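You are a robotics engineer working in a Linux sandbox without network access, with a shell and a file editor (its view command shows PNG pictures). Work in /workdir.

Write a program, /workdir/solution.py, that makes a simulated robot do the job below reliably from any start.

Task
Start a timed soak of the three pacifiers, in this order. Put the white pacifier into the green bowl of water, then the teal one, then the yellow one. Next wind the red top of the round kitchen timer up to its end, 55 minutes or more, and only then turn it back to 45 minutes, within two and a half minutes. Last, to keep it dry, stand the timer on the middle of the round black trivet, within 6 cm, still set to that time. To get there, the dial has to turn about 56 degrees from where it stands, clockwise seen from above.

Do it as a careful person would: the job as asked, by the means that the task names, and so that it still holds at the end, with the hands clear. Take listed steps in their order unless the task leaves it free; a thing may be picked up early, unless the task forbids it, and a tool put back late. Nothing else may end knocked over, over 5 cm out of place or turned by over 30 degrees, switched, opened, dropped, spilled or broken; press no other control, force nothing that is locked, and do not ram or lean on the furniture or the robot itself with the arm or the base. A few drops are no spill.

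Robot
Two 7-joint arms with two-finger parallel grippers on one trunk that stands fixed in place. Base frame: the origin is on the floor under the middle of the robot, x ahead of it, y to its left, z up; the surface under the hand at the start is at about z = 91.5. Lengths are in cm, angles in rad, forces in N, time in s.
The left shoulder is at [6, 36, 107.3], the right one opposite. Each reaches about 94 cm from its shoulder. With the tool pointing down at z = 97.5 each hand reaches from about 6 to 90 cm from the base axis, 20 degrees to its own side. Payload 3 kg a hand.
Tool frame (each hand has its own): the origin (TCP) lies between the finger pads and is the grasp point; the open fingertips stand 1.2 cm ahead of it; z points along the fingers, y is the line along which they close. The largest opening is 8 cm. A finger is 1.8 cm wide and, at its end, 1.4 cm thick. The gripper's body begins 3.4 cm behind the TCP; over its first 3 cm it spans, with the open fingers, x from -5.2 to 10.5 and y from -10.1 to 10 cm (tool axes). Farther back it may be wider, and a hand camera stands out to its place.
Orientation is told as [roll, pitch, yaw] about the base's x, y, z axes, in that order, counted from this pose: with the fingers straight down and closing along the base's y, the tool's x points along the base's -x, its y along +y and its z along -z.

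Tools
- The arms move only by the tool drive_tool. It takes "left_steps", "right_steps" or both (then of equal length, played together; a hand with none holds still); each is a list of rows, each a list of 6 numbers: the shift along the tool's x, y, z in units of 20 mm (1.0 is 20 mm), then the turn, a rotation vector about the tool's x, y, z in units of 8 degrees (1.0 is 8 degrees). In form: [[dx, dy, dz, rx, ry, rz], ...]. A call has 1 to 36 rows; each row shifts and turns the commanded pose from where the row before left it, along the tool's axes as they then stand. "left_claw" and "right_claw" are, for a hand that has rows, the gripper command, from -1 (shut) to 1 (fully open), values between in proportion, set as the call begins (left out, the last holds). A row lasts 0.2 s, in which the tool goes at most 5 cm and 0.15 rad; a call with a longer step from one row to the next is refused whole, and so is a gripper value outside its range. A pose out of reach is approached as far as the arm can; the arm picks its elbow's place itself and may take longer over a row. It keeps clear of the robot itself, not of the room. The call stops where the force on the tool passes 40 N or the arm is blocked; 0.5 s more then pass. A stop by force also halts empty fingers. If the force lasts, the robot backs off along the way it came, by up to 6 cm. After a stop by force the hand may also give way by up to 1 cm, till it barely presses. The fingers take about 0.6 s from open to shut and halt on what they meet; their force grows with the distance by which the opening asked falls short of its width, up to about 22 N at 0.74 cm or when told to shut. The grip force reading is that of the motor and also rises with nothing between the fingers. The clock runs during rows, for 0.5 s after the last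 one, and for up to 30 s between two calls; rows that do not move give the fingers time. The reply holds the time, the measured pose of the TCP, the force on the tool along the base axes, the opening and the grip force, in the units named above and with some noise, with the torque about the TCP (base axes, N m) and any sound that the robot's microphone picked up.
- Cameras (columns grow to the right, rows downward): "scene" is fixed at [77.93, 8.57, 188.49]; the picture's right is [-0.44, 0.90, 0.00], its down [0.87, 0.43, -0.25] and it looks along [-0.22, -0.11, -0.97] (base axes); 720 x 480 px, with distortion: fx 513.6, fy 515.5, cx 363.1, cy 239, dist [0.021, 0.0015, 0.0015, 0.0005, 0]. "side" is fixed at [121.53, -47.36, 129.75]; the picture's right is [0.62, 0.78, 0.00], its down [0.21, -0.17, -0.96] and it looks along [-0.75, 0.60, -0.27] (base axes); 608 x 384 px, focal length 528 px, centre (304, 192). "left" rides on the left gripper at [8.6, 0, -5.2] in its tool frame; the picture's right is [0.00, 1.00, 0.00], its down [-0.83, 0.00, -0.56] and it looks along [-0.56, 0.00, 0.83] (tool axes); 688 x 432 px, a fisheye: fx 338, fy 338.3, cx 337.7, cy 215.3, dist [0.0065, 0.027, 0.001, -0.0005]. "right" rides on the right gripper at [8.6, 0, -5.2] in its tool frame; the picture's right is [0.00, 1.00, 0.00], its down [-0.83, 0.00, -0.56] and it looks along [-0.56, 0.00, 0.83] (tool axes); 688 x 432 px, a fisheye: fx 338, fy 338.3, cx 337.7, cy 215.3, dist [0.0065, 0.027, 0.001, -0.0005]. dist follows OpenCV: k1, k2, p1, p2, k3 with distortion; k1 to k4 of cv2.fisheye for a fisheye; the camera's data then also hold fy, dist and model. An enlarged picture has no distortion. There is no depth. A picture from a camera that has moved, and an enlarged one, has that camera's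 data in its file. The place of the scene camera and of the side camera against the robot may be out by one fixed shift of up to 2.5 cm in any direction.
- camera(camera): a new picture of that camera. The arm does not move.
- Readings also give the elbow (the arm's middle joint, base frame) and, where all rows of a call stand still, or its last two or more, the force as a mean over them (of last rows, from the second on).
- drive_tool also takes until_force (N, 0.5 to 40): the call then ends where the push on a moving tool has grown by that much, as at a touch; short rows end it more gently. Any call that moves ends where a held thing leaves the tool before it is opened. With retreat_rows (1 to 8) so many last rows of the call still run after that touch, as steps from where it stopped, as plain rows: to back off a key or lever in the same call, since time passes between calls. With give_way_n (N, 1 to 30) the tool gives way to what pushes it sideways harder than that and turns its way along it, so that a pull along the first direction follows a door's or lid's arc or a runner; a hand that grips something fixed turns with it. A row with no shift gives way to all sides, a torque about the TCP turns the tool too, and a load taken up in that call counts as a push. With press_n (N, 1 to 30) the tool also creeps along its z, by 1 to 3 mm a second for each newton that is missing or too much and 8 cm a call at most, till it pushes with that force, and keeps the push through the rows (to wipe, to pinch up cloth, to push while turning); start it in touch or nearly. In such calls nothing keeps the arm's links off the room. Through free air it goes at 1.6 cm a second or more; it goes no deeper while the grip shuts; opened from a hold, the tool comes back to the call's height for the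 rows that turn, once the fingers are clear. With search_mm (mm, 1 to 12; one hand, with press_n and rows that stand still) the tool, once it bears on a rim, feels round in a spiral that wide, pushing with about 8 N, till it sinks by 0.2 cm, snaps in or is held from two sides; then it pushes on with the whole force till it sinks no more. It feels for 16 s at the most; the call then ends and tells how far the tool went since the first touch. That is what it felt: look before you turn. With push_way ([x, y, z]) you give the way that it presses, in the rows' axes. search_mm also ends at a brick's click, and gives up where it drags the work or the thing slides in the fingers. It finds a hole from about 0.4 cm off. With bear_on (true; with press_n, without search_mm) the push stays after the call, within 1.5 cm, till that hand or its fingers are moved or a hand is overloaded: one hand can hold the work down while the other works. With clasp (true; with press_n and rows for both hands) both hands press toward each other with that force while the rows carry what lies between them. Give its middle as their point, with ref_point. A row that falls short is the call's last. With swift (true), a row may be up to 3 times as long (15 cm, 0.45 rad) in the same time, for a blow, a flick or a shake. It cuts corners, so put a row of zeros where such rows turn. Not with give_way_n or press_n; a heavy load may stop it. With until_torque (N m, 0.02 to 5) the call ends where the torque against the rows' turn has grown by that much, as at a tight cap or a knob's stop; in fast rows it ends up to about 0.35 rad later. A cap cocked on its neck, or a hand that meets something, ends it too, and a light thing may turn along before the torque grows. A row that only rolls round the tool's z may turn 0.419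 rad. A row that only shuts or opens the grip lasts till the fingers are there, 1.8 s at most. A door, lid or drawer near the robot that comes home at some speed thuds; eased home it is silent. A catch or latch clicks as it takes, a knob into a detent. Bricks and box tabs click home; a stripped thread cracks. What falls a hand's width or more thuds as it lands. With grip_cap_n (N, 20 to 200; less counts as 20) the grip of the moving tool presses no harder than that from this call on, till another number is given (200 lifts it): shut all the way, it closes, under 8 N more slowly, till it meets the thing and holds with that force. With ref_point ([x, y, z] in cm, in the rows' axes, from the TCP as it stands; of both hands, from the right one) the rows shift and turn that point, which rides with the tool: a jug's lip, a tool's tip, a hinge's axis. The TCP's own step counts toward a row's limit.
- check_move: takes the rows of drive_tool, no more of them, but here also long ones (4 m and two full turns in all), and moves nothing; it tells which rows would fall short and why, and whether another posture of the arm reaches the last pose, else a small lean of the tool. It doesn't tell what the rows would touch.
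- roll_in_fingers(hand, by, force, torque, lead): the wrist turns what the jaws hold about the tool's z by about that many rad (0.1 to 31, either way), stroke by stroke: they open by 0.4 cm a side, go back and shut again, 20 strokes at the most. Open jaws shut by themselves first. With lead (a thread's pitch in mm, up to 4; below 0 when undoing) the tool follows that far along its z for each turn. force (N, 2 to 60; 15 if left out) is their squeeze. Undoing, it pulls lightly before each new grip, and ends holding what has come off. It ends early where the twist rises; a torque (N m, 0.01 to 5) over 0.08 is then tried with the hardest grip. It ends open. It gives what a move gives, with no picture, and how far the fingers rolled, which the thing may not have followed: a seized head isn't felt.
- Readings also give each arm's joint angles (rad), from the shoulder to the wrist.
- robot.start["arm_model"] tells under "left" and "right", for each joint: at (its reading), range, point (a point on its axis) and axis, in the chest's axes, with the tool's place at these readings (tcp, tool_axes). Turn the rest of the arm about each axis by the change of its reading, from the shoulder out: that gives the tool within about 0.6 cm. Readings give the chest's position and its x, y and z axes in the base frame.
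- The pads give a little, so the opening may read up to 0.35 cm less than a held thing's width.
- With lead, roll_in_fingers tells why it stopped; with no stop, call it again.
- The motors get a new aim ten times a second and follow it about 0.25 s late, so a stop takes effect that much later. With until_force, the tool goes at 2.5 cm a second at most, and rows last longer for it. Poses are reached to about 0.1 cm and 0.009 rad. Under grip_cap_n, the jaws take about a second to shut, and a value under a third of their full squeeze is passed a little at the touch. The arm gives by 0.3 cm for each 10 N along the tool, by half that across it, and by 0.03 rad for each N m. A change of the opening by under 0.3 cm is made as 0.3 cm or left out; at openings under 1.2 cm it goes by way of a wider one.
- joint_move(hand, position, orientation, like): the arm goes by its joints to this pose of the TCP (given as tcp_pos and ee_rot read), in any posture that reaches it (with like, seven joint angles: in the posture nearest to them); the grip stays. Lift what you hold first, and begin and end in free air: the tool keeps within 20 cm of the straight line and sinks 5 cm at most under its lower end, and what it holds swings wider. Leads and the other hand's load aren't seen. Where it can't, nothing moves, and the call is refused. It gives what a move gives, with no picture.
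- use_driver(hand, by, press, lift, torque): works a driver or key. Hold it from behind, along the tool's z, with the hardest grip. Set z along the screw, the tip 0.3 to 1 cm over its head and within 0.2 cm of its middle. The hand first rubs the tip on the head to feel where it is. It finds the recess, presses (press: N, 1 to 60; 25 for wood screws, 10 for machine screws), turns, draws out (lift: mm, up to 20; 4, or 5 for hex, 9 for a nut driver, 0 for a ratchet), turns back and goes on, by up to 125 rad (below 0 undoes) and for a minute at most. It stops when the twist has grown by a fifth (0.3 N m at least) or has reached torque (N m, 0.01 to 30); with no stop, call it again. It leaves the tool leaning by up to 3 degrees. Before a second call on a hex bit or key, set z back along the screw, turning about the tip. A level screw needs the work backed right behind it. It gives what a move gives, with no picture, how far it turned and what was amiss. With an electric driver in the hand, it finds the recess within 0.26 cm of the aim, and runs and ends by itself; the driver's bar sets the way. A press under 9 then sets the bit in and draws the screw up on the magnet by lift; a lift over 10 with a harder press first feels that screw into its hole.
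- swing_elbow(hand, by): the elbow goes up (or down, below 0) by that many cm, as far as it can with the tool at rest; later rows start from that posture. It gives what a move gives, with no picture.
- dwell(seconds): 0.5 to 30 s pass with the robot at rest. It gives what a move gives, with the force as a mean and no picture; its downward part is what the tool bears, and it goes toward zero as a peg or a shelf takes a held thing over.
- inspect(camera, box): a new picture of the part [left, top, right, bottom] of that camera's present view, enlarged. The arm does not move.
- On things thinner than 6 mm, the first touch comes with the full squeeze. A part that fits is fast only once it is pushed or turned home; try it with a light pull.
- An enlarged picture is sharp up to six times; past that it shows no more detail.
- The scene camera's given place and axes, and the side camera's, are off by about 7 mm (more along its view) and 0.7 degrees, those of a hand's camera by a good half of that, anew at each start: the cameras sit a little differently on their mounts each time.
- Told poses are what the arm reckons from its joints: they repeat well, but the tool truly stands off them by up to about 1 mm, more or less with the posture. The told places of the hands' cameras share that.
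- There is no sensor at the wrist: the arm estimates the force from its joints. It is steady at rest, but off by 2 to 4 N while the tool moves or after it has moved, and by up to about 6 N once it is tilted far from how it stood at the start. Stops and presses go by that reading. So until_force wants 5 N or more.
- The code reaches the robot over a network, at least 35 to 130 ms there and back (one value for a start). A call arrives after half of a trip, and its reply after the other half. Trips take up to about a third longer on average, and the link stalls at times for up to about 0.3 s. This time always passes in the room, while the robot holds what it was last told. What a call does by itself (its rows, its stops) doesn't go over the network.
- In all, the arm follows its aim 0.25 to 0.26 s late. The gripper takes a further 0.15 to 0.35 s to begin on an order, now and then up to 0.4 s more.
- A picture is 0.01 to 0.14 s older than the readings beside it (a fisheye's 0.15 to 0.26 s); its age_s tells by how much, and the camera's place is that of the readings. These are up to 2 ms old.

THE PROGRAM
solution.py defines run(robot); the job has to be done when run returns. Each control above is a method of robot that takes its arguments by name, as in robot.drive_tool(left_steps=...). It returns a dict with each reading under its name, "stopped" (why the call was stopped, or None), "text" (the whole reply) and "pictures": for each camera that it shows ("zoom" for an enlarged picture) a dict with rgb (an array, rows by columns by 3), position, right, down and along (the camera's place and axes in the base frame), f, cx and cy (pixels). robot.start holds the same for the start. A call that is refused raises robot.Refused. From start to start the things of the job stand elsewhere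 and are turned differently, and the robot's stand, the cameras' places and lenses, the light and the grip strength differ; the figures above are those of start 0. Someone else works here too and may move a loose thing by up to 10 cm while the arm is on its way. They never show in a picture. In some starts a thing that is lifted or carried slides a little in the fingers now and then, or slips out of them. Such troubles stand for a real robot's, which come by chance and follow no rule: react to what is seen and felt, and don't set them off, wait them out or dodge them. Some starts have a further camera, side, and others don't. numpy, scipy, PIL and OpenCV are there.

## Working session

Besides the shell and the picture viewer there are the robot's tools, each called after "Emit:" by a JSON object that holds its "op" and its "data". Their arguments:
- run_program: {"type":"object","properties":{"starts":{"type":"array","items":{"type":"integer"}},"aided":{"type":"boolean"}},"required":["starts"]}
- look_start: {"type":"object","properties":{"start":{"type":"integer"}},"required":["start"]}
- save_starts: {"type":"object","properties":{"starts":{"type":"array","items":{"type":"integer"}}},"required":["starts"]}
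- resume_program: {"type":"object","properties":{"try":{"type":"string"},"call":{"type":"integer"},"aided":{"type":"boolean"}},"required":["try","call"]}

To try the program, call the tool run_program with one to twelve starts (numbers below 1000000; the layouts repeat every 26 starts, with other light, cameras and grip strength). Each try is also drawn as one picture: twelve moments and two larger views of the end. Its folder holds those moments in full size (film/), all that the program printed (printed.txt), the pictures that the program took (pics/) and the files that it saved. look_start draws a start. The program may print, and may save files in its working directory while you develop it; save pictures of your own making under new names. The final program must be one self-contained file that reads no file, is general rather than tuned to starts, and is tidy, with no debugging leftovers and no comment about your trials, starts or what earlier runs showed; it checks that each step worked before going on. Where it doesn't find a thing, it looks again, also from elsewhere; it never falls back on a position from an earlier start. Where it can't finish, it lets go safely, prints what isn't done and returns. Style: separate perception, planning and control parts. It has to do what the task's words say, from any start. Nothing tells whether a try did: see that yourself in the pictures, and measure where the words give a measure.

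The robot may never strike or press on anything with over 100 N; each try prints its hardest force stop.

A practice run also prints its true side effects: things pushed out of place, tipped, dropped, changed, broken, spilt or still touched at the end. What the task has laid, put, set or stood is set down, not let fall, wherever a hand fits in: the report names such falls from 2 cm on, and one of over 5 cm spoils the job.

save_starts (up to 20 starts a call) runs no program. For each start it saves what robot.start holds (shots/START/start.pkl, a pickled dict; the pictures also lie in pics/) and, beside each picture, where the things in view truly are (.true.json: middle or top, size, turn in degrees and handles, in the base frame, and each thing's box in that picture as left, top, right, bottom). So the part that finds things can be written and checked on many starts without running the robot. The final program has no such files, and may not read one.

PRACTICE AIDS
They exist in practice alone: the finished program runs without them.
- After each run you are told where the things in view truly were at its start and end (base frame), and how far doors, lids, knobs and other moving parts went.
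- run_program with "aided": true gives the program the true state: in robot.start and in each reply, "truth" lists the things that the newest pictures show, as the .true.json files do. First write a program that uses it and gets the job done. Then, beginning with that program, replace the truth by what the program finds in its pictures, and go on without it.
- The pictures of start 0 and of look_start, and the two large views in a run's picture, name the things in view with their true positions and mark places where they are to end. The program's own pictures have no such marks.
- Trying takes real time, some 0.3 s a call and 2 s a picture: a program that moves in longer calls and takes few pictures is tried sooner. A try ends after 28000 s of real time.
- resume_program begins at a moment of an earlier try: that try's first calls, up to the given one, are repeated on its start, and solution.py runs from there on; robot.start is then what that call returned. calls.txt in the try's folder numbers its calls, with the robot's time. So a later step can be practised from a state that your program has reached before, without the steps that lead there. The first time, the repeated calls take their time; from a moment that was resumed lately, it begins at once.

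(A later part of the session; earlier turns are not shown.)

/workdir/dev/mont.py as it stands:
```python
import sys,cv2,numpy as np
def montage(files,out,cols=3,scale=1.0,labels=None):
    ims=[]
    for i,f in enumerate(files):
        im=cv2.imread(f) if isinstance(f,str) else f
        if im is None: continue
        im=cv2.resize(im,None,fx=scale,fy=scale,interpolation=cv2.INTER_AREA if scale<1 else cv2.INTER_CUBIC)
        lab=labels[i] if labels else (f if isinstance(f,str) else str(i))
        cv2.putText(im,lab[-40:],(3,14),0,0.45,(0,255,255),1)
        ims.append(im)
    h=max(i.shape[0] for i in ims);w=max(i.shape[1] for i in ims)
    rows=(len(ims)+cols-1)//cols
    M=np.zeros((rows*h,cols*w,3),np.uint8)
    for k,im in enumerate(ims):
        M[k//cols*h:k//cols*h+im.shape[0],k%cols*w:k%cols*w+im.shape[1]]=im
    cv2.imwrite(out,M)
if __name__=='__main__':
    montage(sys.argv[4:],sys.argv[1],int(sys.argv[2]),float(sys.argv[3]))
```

View /workdir/dev/m1.png

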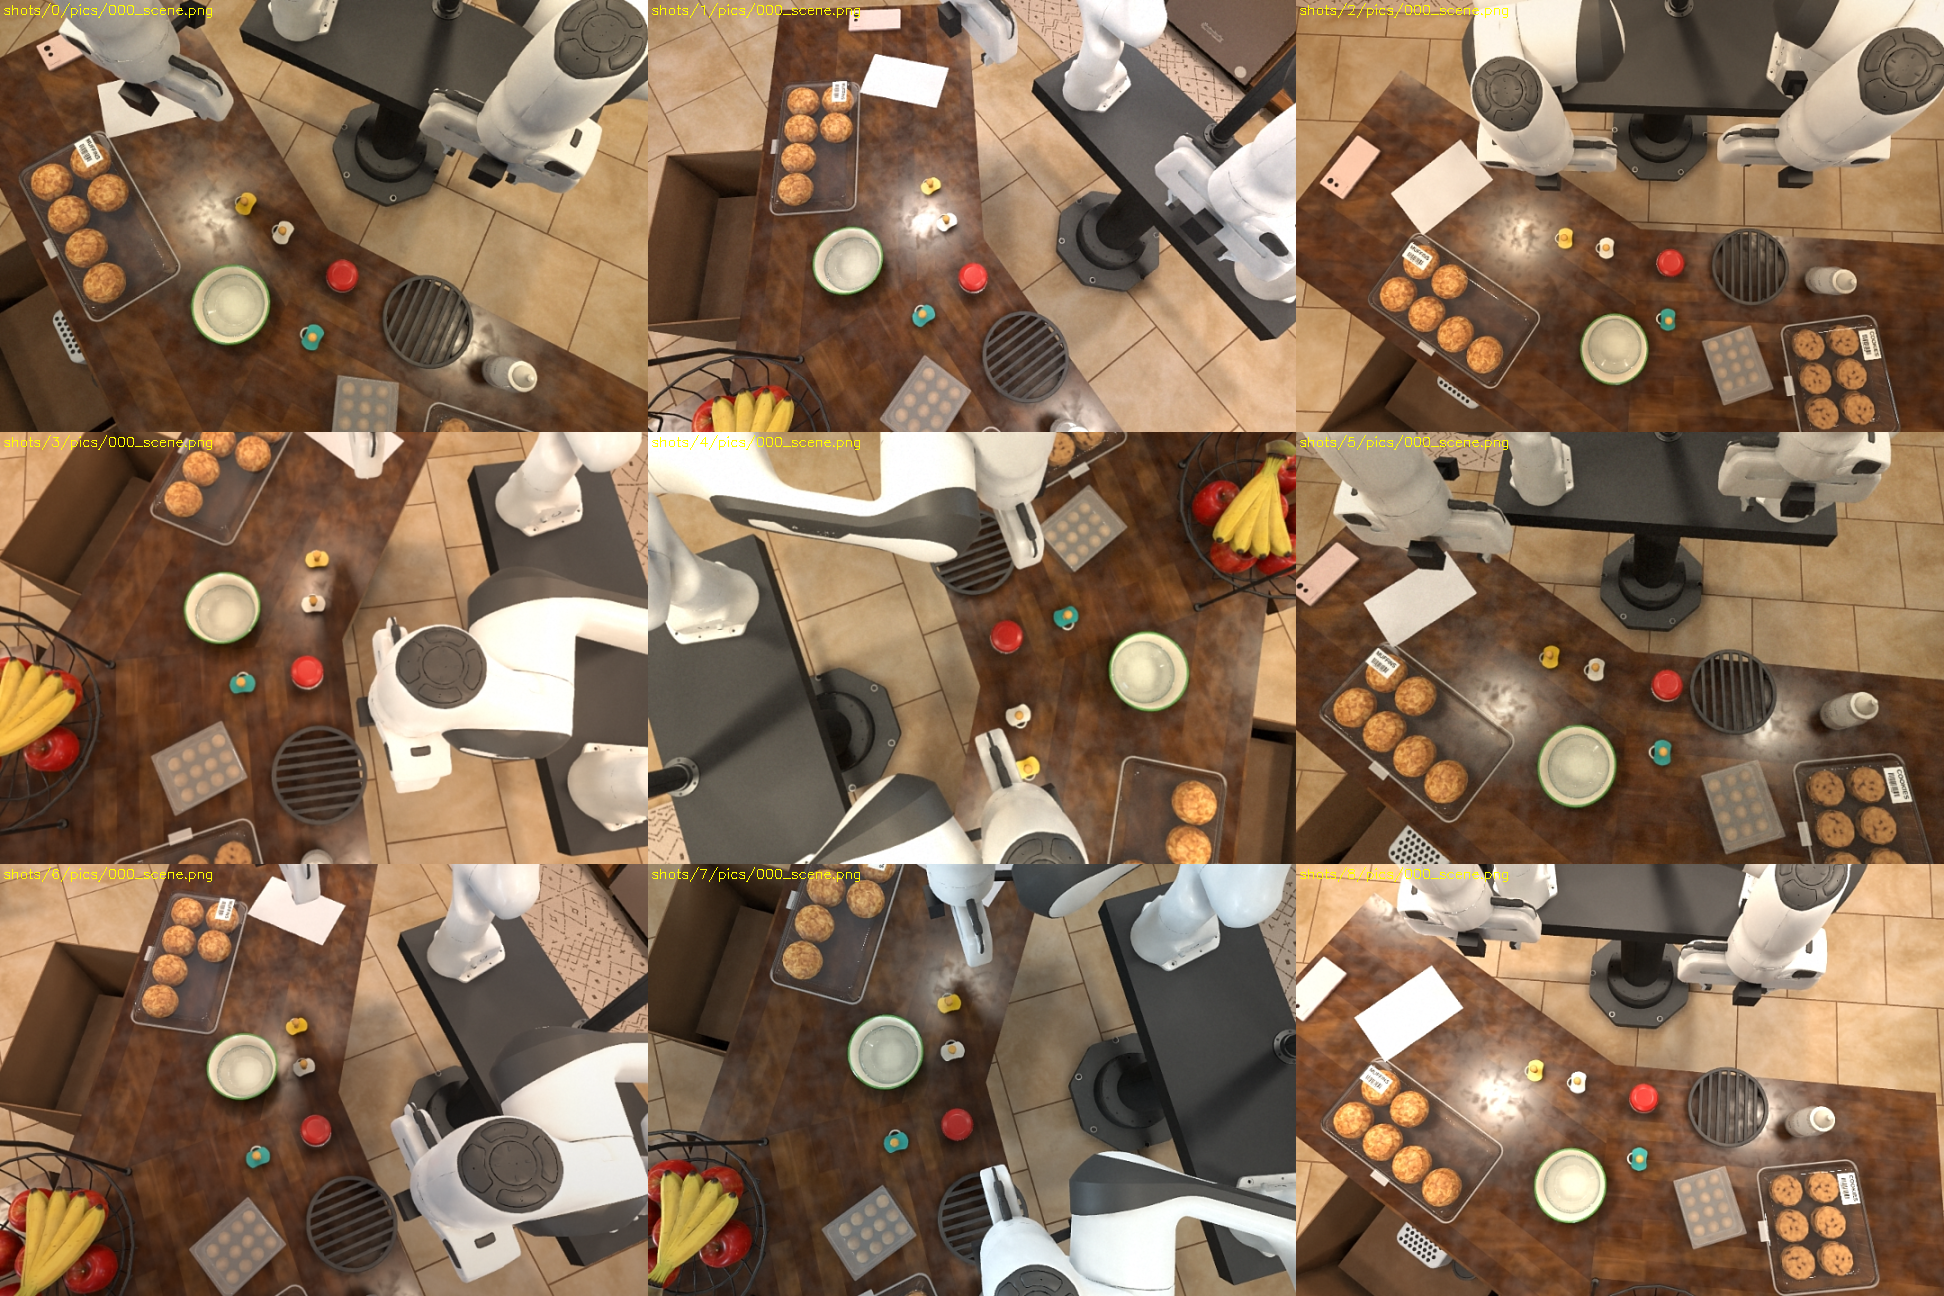

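View /workdir/dev/m2.png

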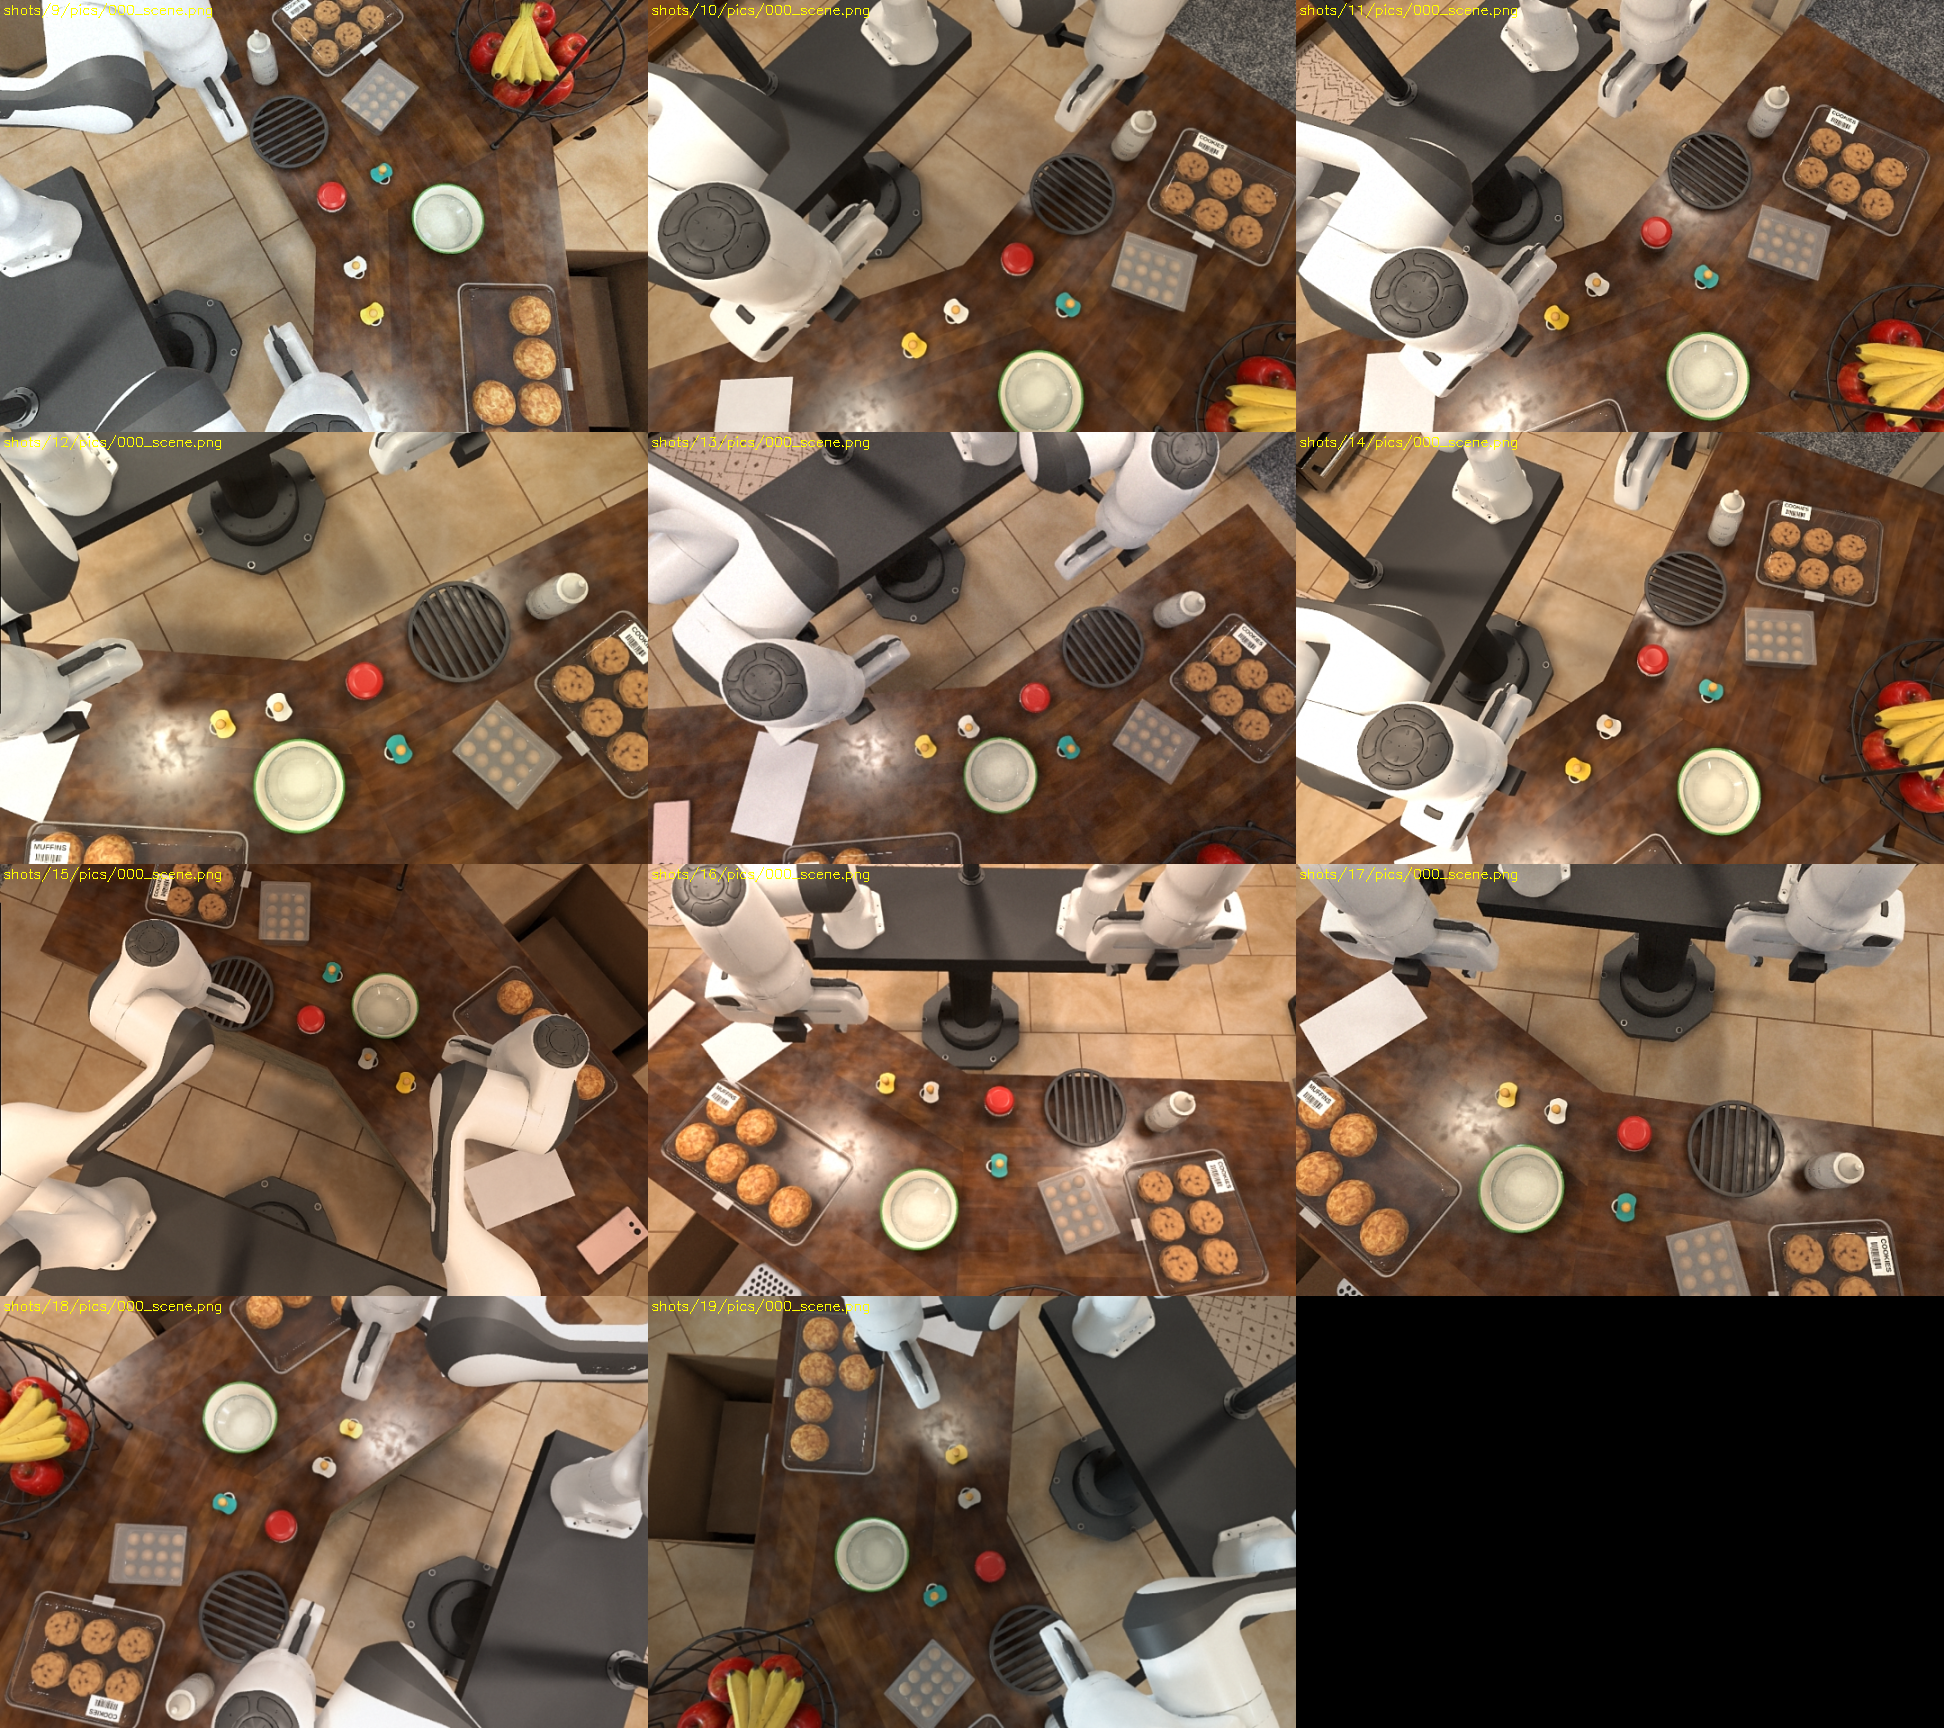

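```bash
cd /workdir; cat > dev/base.py <<'E'
import numpy as np, cv2, json, pickle
from scipy.spatial.transform import Rotation as Rot
DOWN=np.diag([-1.,1.,-1.])
def rot_of(rpy): return Rot.from_euler('xyz',rpy).as_matrix()@DOWN
def down(yaw,tilt=0.):
    return Rot.from_euler('z',yaw).as_matrix()@Rot.from_euler('y',tilt).as_matrix()@DOWN
class R:
    def __init__(s,robot):
        s.r=robot; s.last=robot.start; s.truth={}
        s.note(robot.start)
    def note(s,rep):
        if 'left_tcp_pos' in rep: s.last=rep
        s.rep=rep
        return rep
    def pose(s,h): return np.array(s.last[h+'_tcp_pos'],float),rot_of(s.last[h+'_ee_rot'])
    def rows(s,h,p,Rm,step=4.0,turn=0.14):
        p0,R0=s.pose(h)
        rv=Rot.from_matrix(R0.T@Rm).as_rotvec()
        n=max(1,int(np.ceil(max(np.linalg.norm(p-p0)/step,np.linalg.norm(rv)/turn))))
        out=[];Rc=R0
        for i in range(n):
            out.append(list(Rc.T@(p-p0)/n/2)+list(np.degrees(rv/n)/8))
            Rc=Rc@Rot.from_rotvec(rv/n).as_matrix()
        return [[float(x) for x in r] for r in out]
    def move(s,h,p,Rm,step=4.0,turn=0.14,**kw):
        p=np.array(p,float)
        rows=s.rows(h,p,Rm,step,turn)
        for i in range(0,len(rows),36):
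            rep=s.note(s.r.drive_tool(**{h+'_steps':rows[i:i+36]},**kw))
        q,Q=s.pose(h)
        print('move',h,p.round(2),'err',(q-p).round(2),Rot.from_matrix(Q@Rm.T).as_rotvec().round(3),'F',rep[h+'_force'],rep[h+'_moment'],'w',rep[h+'_gripper_width'],'t',rep['time'],rep['stopped'],list(rep.get('pictures',{})))
        return rep
    def grip(s,h,w,n=1,**kw):
        rep=s.note(s.r.drive_tool(**{h+'_steps':[[0]*6]*n,h+'_claw':w/4-1},**kw))
        print('grip',h,w,rep[h+'_gripper_width'],rep[h+'_gripper_force'],rep[h+'_force'],rep['time'],rep['stopped'])
        return rep
def find(truth,name):
    if isinstance(truth,dict): truth=truth.get('things',truth)
    return [t for t in truth if t['name']==name and 'centre' in t]
E
cat dev/base.py > solution.py; cat >> solution.py <<'E'
def run(robot):
    a=R(robot)
    print(type(robot.start['truth']), str(robot.start['truth'])[:600])
    print([x for x in dir(robot) if not x.startswith('_')])
    T=np.array([68,7,96.3])
    rep=robot.inspect(camera='side',box=[320,235,400,305]); print(rep['text'],{k:v for k,v in rep['pictures']['zoom'].items() if k!='rgb'})
    rep=robot.inspect(camera='side',box=[170,275,300,345])
    rep=robot.inspect(camera='scene',box=[350,280,410,335])
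    rep=a.move('left',T+[0,0,12],down(0)); print(rep['text'])
    rep=robot.camera(camera='left'); print(rep['text'], list(rep))
    rep=a.move('left',T+[-2,0,5],down(0))
    rep=robot.camera(camera='left')
    rep=robot.inspect(camera='left',box=[230,120,450,330]); print(rep['text'],{k:v for k,v in rep['pictures']['zoom'].items() if k!='rgb'})
    rep=a.move('left',T+[-4,0,8],down(0,-0.5))
    rep=robot.camera(camera='left')
    rep=robot.inspect(camera='left',box=[230,120,450,330])
    rep=a.move('left',T+[-10,20,20],down(0))
    P=np.array([65,-8.4,95.6])
    rep=a.move('right',P+[0,0,10],down(0))
    rep=robot.camera(camera='right')
    rep=a.move('right',P+[0,0,4],down(0))
    rep=robot.camera(camera='right')
    rep=robot.inspect(camera='right',box=[230,150,450,330])
    rep=a.move('right',[82.4,-9.8,106],down(0))
    rep=robot.camera(camera='right')
E
```

```text
(no output)
```

Emit:
{"op": "run_program", "data": {"starts": [0], "aided": true}}

```text
start 0: the program ran to its end; ended at 12 s after 19 calls; force stops 0; side effects: none; picture: runs/002_start0/film.png
truly, at the start (base frame, cm): pacifier middle [65.0, -8.4, 93.5], turned 0.0 degrees; cereal bowl middle [82.4, -9.8, 94.3], turned -125.0 degrees; pacifier middle [81.0, 6.6, 93.5], turned 0.0 degrees; pacifier middle [63.0, -18.4, 93.5], turned 0.0 degrees; dial middle [68.0, 7.0, 96.3], turned to 289.3 degrees (shut 0.0, open 355.0); kitchen timer middle [68.0, 7.0, 93.2], turned 0.0 degrees; trivet top [68.0, 26.0, 93.3], turned 0.0 degrees; bottle teat middle [70.5, 42.0, 105.1], turned 0.0 degrees; muffin box lid middle [80.1, -42.0, 98.4], turned to -0.0 degrees (shut 0.0, open 150.0); trivet middle [68.0, 26.0, 92.4], turned 0.0 degrees; muffin middle [74.0, -43.6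, 95.4]; muffin middle [69.9, -50.5, 95.4]; baby bottle middle [70.5, 42.0, 97.6], turned 0.0 degrees; muffin box middle [80.0, -42.0, 93.5], turned 59.0 degrees; muffin middle [85.6, -41.0, 95.4]; paper towel middle [51.2, -49.5, 91.6], its own corners [[39.0, -46.0, 91.5], [53.4, -62.0, 91.5], [63.4, -53.0, 91.7], [49.0, -37.0, 91.5]], 100% lying open
truly, at the end (base frame, cm): pacifier middle [65.0, -8.4, 93.5], turned 0.0 degrees; cereal bowl middle [82.4, -9.8, 94.3], turned -125.0 degrees; pacifier middle [81.0, 6.6, 93.5], turned 0.0 degrees; pacifier middle [63.0, -18.4, 93.5], turned 0.0 degrees; dial middle [68.0, 7.0, 96.3], turned to 288.0 degrees (shut 0.0, open 355.0); kitchen timer middle [68.0, 7.0, 93.2], turned 0.0 degrees; trivet top [68.0, 26.0, 93.3], turned 0.0 degrees; bottle teat middle [70.5, 42.0, 105.1], turned 0.0 degrees; trivet middle [68.0, 26.0, 92.4], turned 0.0 degrees; baby bottle middle [70.5, 42.0, 97.6], turned 0.0 degrees; muffin middle [89.8, -34.1, 95.4]; walnut middle [86.4, 17.5, 93.0], turned -9.0 degrees; walnut middle [89.1, 18.5, 93.0], turned 136.0 degrees; walnut middle [85.2, 20.6, 93.0], turned -6.0 degrees; muffin box lid middle [80.1, -42.0, 98.4], turned to -0.0 degrees (shut 0.0, open 150.0); muffin middle [85.6, -41.0, 95.4]
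truly, parts that move: dial turns from 0 (shut) to 355 (open) degrees: 289.3 at the start, 288 to 289.3 on the way, 288 at the end; muffin box lid turns from 0 (shut) to 150 (open) degrees: -0 at the start, -0 to -0 on the way, -0 at the end
 [4.8, 4.4, 4.1], 'yaw': 0.0, 'tilt': 0, 'foot_top_z': [91.5, 95.6]}, {'name': 'dial', 'centre': [68.0, 7.0, 96.3], 'moves': 'turns', 'axis': [0.0, 0
['Refused', 'start']
5.49 times; it has an f, cx and cy of its own {'position': array([121.53, -47.36, 129.75]), 'right': array([0.6206, 0.7841, 0.    ]), 'down': array([ 0.2131, -0.1686, -0.9624]), 'along': array([-0.7546,  0.5973, -0.2717]), 'f': 2893.8, 'cx': -3.2, 'cy': -235.9, 'age_s': 0.105}
move left [ 68.    7.  108.3] err [0.01 0.05 0.02] [ 0.002  0.001 -0.   ] F [0.5, 0.7, 1.6] [-0.25, 0.31, -0.05] w 8.02 t 2.4 None []
time: 2.4
left_tcp_pos: [68.01, 7.05, 108.32]
left_ee_rot: [0.002, 0.001, 0.0]
left_force: [0.5, 0.7, 1.6]
left_moment: [-0.25, 0.31, -0.05]
left_gripper_width: 8.02
left_gripper_force: 0.0
left_joint angles: [0.267, 0.435, 0.215, 1.447, -0.094, 1.272, 0.49]
left_elbow: [25.41, 28.92, 132.59]
right_tcp_pos: [59.84, -24.96, 127.95]
right_ee_rot: [0.0, -0.002, 0.0]
right_force: [-0.2, -0.7, 0.6]
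right_moment: [0.07, -0.06, -0.01]
right_gripper_width: 8.02
right_gripper_force: 0.0
right_joint angles: [0.108, -0.003, 0.094, 1.538, 0.0, 1.607, 0.202]
right_elbow: [13.91, -34.39, 138.88]
left joints allow a turn about the tool's z of: [4.363, -1.571]
chest position: [-0.03, 0.0, 107.29]
chest axes: [[1.0, -0.0001, 0.0003], [0.0001, 1.0, -0.0001], [-0.0003, 0.0001, 1.0]]
taken ['stopped', 'text', 'taken', 'truth', 'pictures']
move left [ 66.    7.  101.3] err [ 0.01 -0.02 -0.05] [0.    0.    0.002] F [0.1, 0.1, 1.4] [-0.01, -0.01, 0.04] w 8.02 t 3.4 None []
2.90 times; it has an f, cx and cy of its own {'position': array([ 57.3 ,   6.93, 106.43]), 'right': array([-2.2e-03,  1.0e+00,  1.0e-04]), 'down': array([0.8279, 0.0018, 0.561 ]), 'along': array([ 0.561 ,  0.0013, -0.8279]), 'f': 981.5, 'cx': 336.2, 'cy': 311.6, 'age_s': 0.247}
move left [ 64.    7.  104.3] err [ 0.05 -0.01  0.  ] [-0.004 -0.001 -0.004] F [1.1, 0.3, 1.8] [-0.24, 0.11, 0.02] w 8.02 t 5.0 None []
move left [ 58.   27.  116.3] err [-0.13 -0.03  0.  ] [ 0.002 -0.003  0.   ] F [0.1, -1.4, 0.8] [0.0, 0.1, 0.03] w 8.02 t 7.1 None []
move right [ 65.   -8.4 105.6] err [-0.02  0.05  0.04] [-0.002  0.    -0.002] F [-0.5, 0.8, -0.2] [-0.05, -0.04, 0.01] w 8.02 t 9.2 None []
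move right [65.  -8.4 99.6] err [0.03 0.03 0.04] [0. 0. 0.] F [0.8, -1.2, 0.1] [-0.01, 0.14, 0.07] w 8.02 t 10.2 None []
move right [ 82.4  -9.8 106. ] err [-2.64  0.17 -1.02] [ 0.    -0.002  0.   ] F [-0.8, -0.2, -0.7] [0.02, -0.04, 0.09] w 8.02 t 12.2 None []
```

```bash
cd /workdir; ls -R runs/002_start0; cat runs/002_start0/calls.txt; python3 dev/mont.py dev/m1.png 3 1 runs/002_start0/pics/0{0[1-9],[1-9]*}_*.png
```

```text
runs/002_start0:
calls.txt
film
film.png
pics
printed.txt
solution.py

runs/002_start0/film:
00_0s.png
01_0s.png
02_5s.png
03_5s.png
04_5s.png
05_5s.png
06_10s.png
07_10s.png
08_10s.png
09_10s.png
10_12s.png
11_12s.png

runs/002_start0/pics:
000_left.json
000_left.png
000_right.json
000_right.png
000_scene.json
000_scene.png
000_side.json
000_side.png
001_zoom.json
001_zoom.png
002_zoom.json
002_zoom.png
003_zoom.json
003_zoom.png
005_left.json
005_left.png
007_left.json
007_left.png
008_zoom.json
008_zoom.png
010_left.json
010_left.png
012_zoom.json
012_zoom.png
015_right.json
015_right.png
018_right.json
018_right.png
019_zoom.json
019_zoom.png
021_right.json
021_right.png
1 0.1 s inspect
2 0.1 s inspect
3 0.2 s inspect
4 2.4 s drive_tool
5 2.4 s camera
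6 3.4 s drive_tool
7 3.4 s camera
8 3.5 s inspect
9 5.0 s drive_tool
10 5.0 s camera
11 5.1 s inspect
12 7.1 s drive_tool
13 9.2 s drive_tool
14 9.3 s camera
15 10.2 s drive_tool
16 10.3 s camera
17 10.4 s inspect
18 12.2 s drive_tool
19 12.3 s camera
```

View /workdir/dev/m1.png

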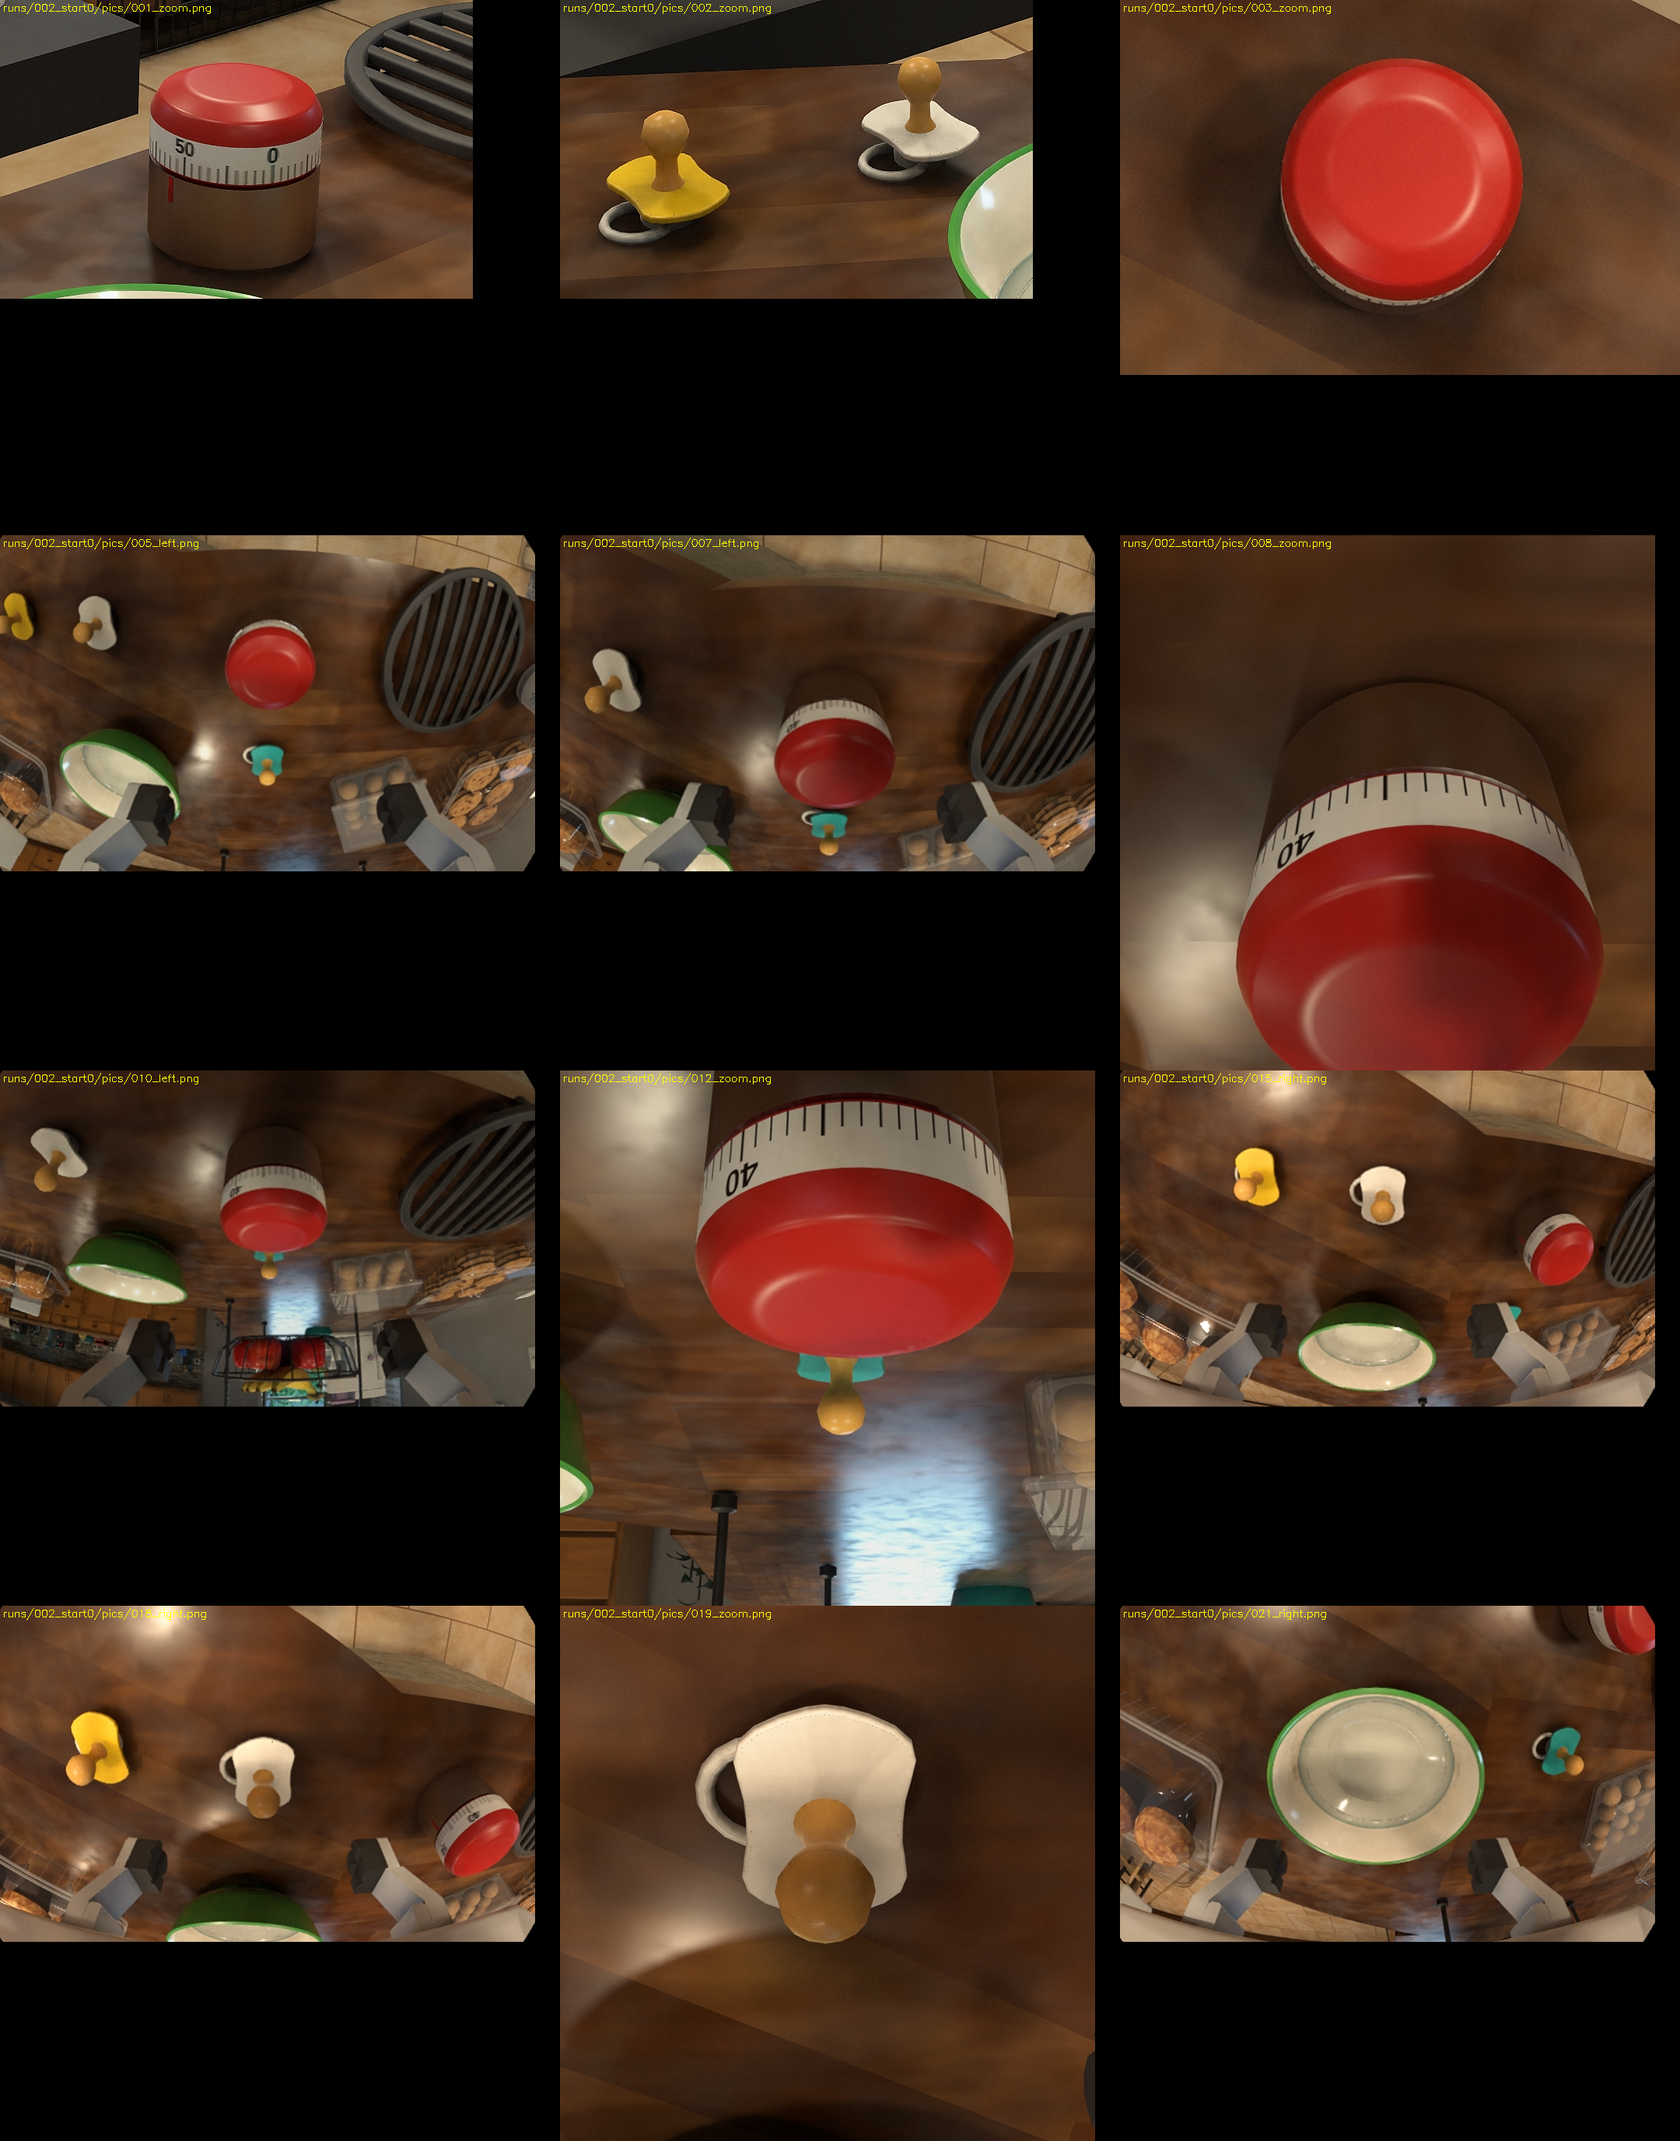

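```bash
cd /workdir; cat > dev/cam.py <<'E'
import numpy as np, cv2, json
class Cam:
    def __init__(s,p):
        s.o=np.array(p['position'],float); s.R=np.array([p['right'],p['down'],p['along']],float)
        s.K=np.array([[p['f'],0,p['cx']],[0,p.get('fy',p['f']),p['cy']],[0,0,1.]])
        s.model=p.get('model'); s.d=np.array(p.get('dist',[0]*5),float); s.rgb=p.get('rgb')
    def proj(s,X):
        X=np.asarray(X,float); c=(X.reshape(-1,3)-s.o)@s.R.T
        if s.model=='fisheye':
            r=np.hypot(c[:,0],c[:,1])+1e-12; t=np.arctan2(r,c[:,2]); k=s.d
            td=t*(1+k[0]*t**2+k[1]*t**4+k[2]*t**6+k[3]*t**8); xy=c[:,:2]*(td/r)[:,None]
        else:
            x,y=c[:,0]/c[:,2],c[:,1]/c[:,2]; r2=x*x+y*y; k1,k2,p1,p2,k3=s.d
            g=1+k1*r2+k2*r2**2+k3*r2**3
            xy=np.stack([x*g+2*p1*x*y+p2*(r2+2*x*x),y*g+p1*(r2+2*y*y)+2*p2*x*y],1)
        return (xy*[s.K[0,0],s.K[1,1]]+s.K[:2,2]).reshape(X.shape[:-1]+(2,))
    def ray(s,uv):
        uv=np.asarray(uv,float); u=uv.reshape(-1,1,2)
        n=(cv2.fisheye.undistortPoints(u,s.K,s.d) if s.model=='fisheye' else cv2.undistortPoints(u,s.K,s.d)).reshape(-1,2)
        v=np.c_[n,np.ones(len(n))]@s.R; v/=np.linalg.norm(v,axis=1)[:,None]
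        return v.reshape(uv.shape[:-1]+(3,))
    def at(s,uv,z):
        v=s.ray(uv); return s.o+v*((z-s.o[2])/v[...,2])[...,None]
def load(path):
    p=json.load(open(path.replace('.png','.json'))); p['rgb']=cv2.imread(path)[:,:,::-1].copy(); return p
E
cat > dev/t1.py <<'E'
from cam import *
import sys
D='../runs/002_start0/pics/'
def ortho(c,x,y,z,half,res):
    g=np.arange(-half,half,res); X=np.stack(np.broadcast_arrays(x+g[:,None],y+g[None,:],z),-1)
    uv=c.proj(X).astype(np.float32); return cv2.remap(c.rgb,uv[...,0],uv[...,1],cv2.INTER_LINEAR)
# side-on rectification with a 5 mm grid
def wall(c,P,half=4,res=0.01):
    P=np.array(P,float); v=P-c.o; h=np.array([-v[1],v[0],0]); h/=np.linalg.norm(h)
    g=np.arange(-half,half,res); X=P+g[None,:,None]*h+(-g)[:,None,None]*np.array([0,0,1.])
    uv=c.proj(X).astype(np.float32); im=cv2.remap(c.rgb,uv[...,0],uv[...,1],cv2.INTER_LINEAR)[:,:,::-1].copy()
    for k in range(0,len(g),100): im[k,::3]=255; im[::3,k]=255
    return im
a=wall(Cam(load(D+'001_zoom.png')),[68,7,94.5],5); b=wall(Cam(load(D+'002_zoom.png')),[65,-8,93.5],5)
cv2.imwrite('m1.png',np.hstack([a,b]))
E
cd dev; python3 t1.py
```

```text
(no output)
```

View /workdir/dev/m1.png

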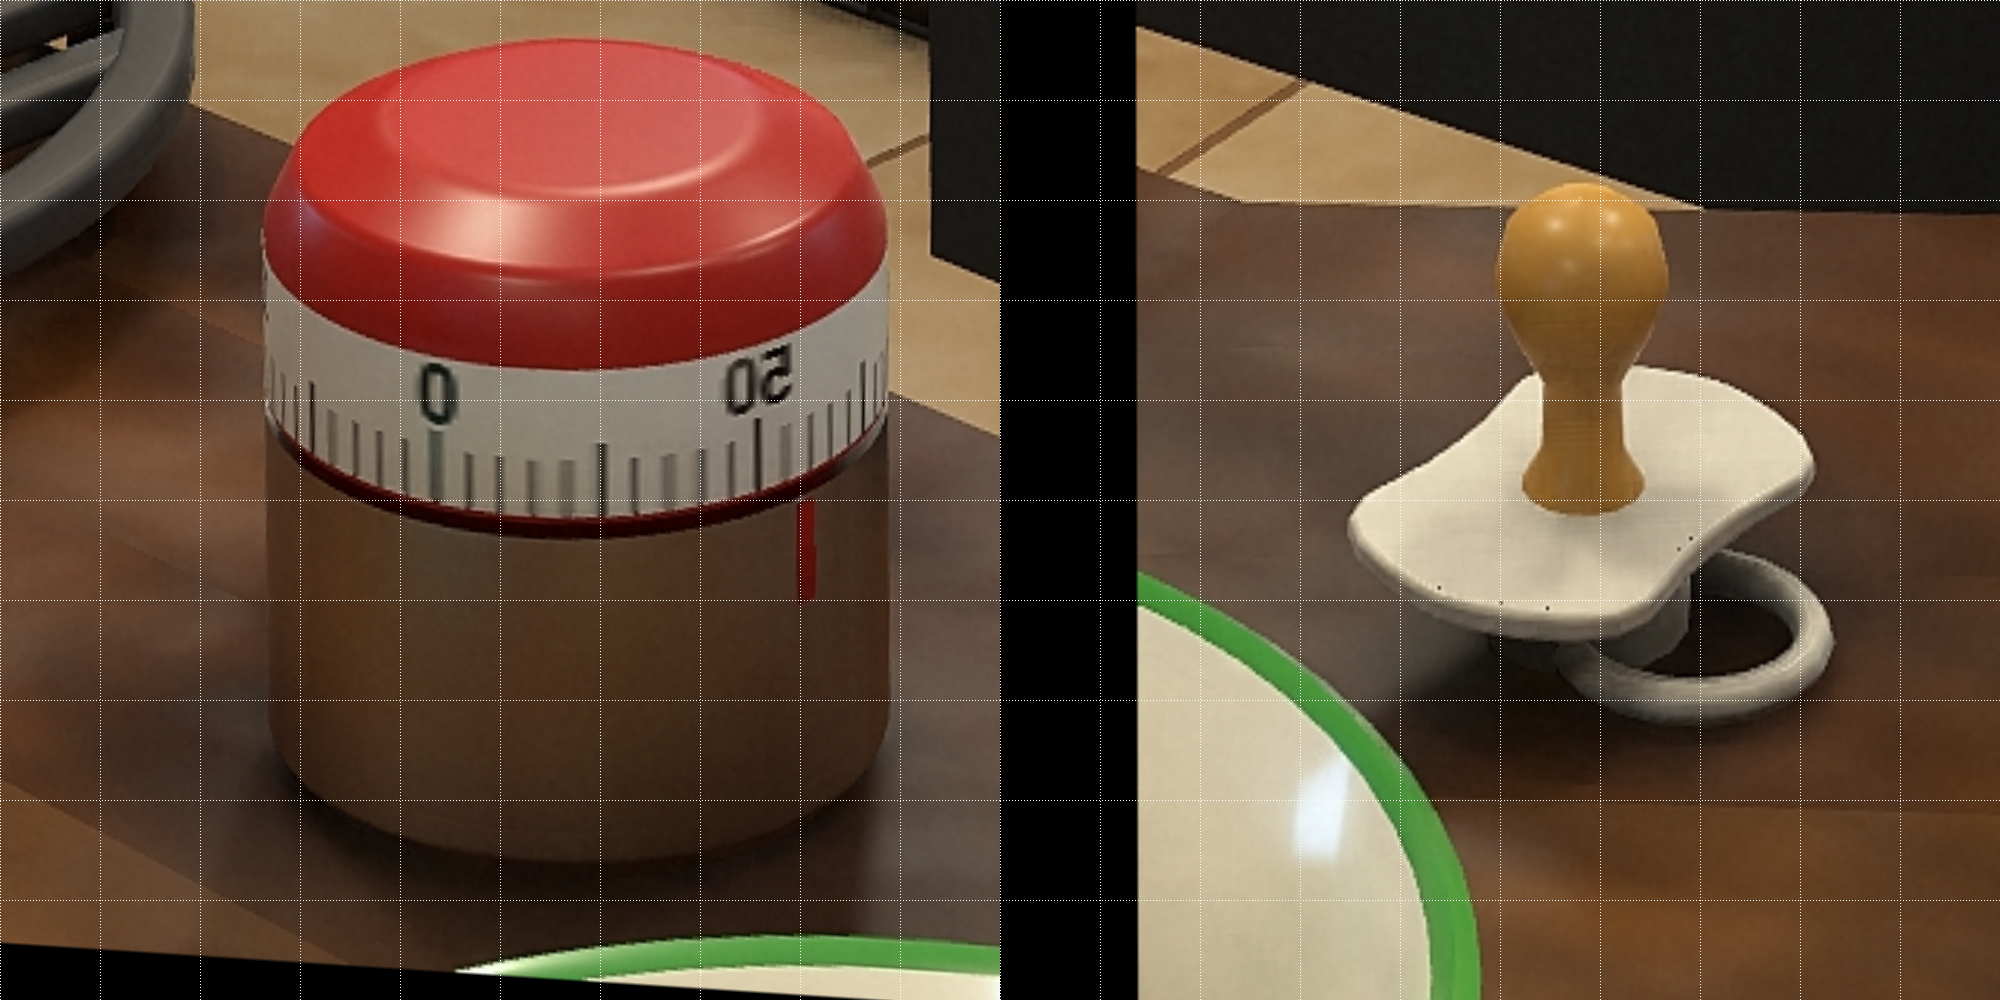

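```bash
cd /workdir; cat dev/base.py > solution.py; cat >> solution.py <<'E'
S={'right':np.array([6,-36.]),'left':np.array([6,36.])}
def lean(h,p,tilt):
    b=np.arctan2(*(np.array(p[:2])-S[h])[::-1])
    return down(b+np.pi,tilt)
def show(rep,names):
    for t in rep['truth']:
        if t['name'] in names and 'centre' in t: print('   ',t['name'],t['centre'],t.get('yaw'),t.get('tilt'),t.get('now'),t.get('foot_top_z'))
def run(robot):
    a=R(robot); h='right'
    tr=robot.start['truth']
    B=np.array(find(tr,'cereal bowl')[0]['centre'])
    ps=sorted([t['centre'] for t in find(tr,'pacifier')],key=lambda c:c[1]); ps=[ps[1],ps[2],ps[0]]
    a.move('left',[40,36,125],down(0))
    a.move(h,[60,-25,118],down(1.7))
    tilt=0.5
    for k,c in enumerate(ps):
        P=np.array([c[0],c[1]+0.6,95.0])
        Q=lean(h,P,tilt)
        a.move(h,P+[0,0,9],Q,right_claw=0)
        rep=robot.camera(camera=h)
        a.move(h,P+[0,0,3.5],Q)
        rep=robot.camera(camera=h)
        a.move(h,P,Q,step=1.5)
        a.grip(h,0)
        rep=robot.camera(camera=h); show(rep,['pacifier'])
        if k==0: robot.camera(camera='side')
        a.move(h,P+[0,0,7.5],Q)
        G=B+2.3*np.array([np.cos(2.1*k+0.3),np.sin(2.1*k+0.3),0]); G[2]=102.5
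        Q=lean(h,G,tilt)
        a.move(h,G,Q)
        rep=robot.camera(camera=h); show(rep,['pacifier'])
        G[2]=98;a.move(h,G,Q)
        G[2]=95.3;a.move(h,G,Q,step=0.3,until_force=5)
        rep=robot.camera(camera=h); show(rep,['pacifier','cereal bowl'])
        robot.inspect(camera='side',box=[200,200,480,384])
        a.grip(h,3)
        G[2]=104;a.move(h,G,Q)
        rep=robot.camera(camera=h); show(rep,['pacifier','cereal bowl'])
E
```

```text
(no output)
```

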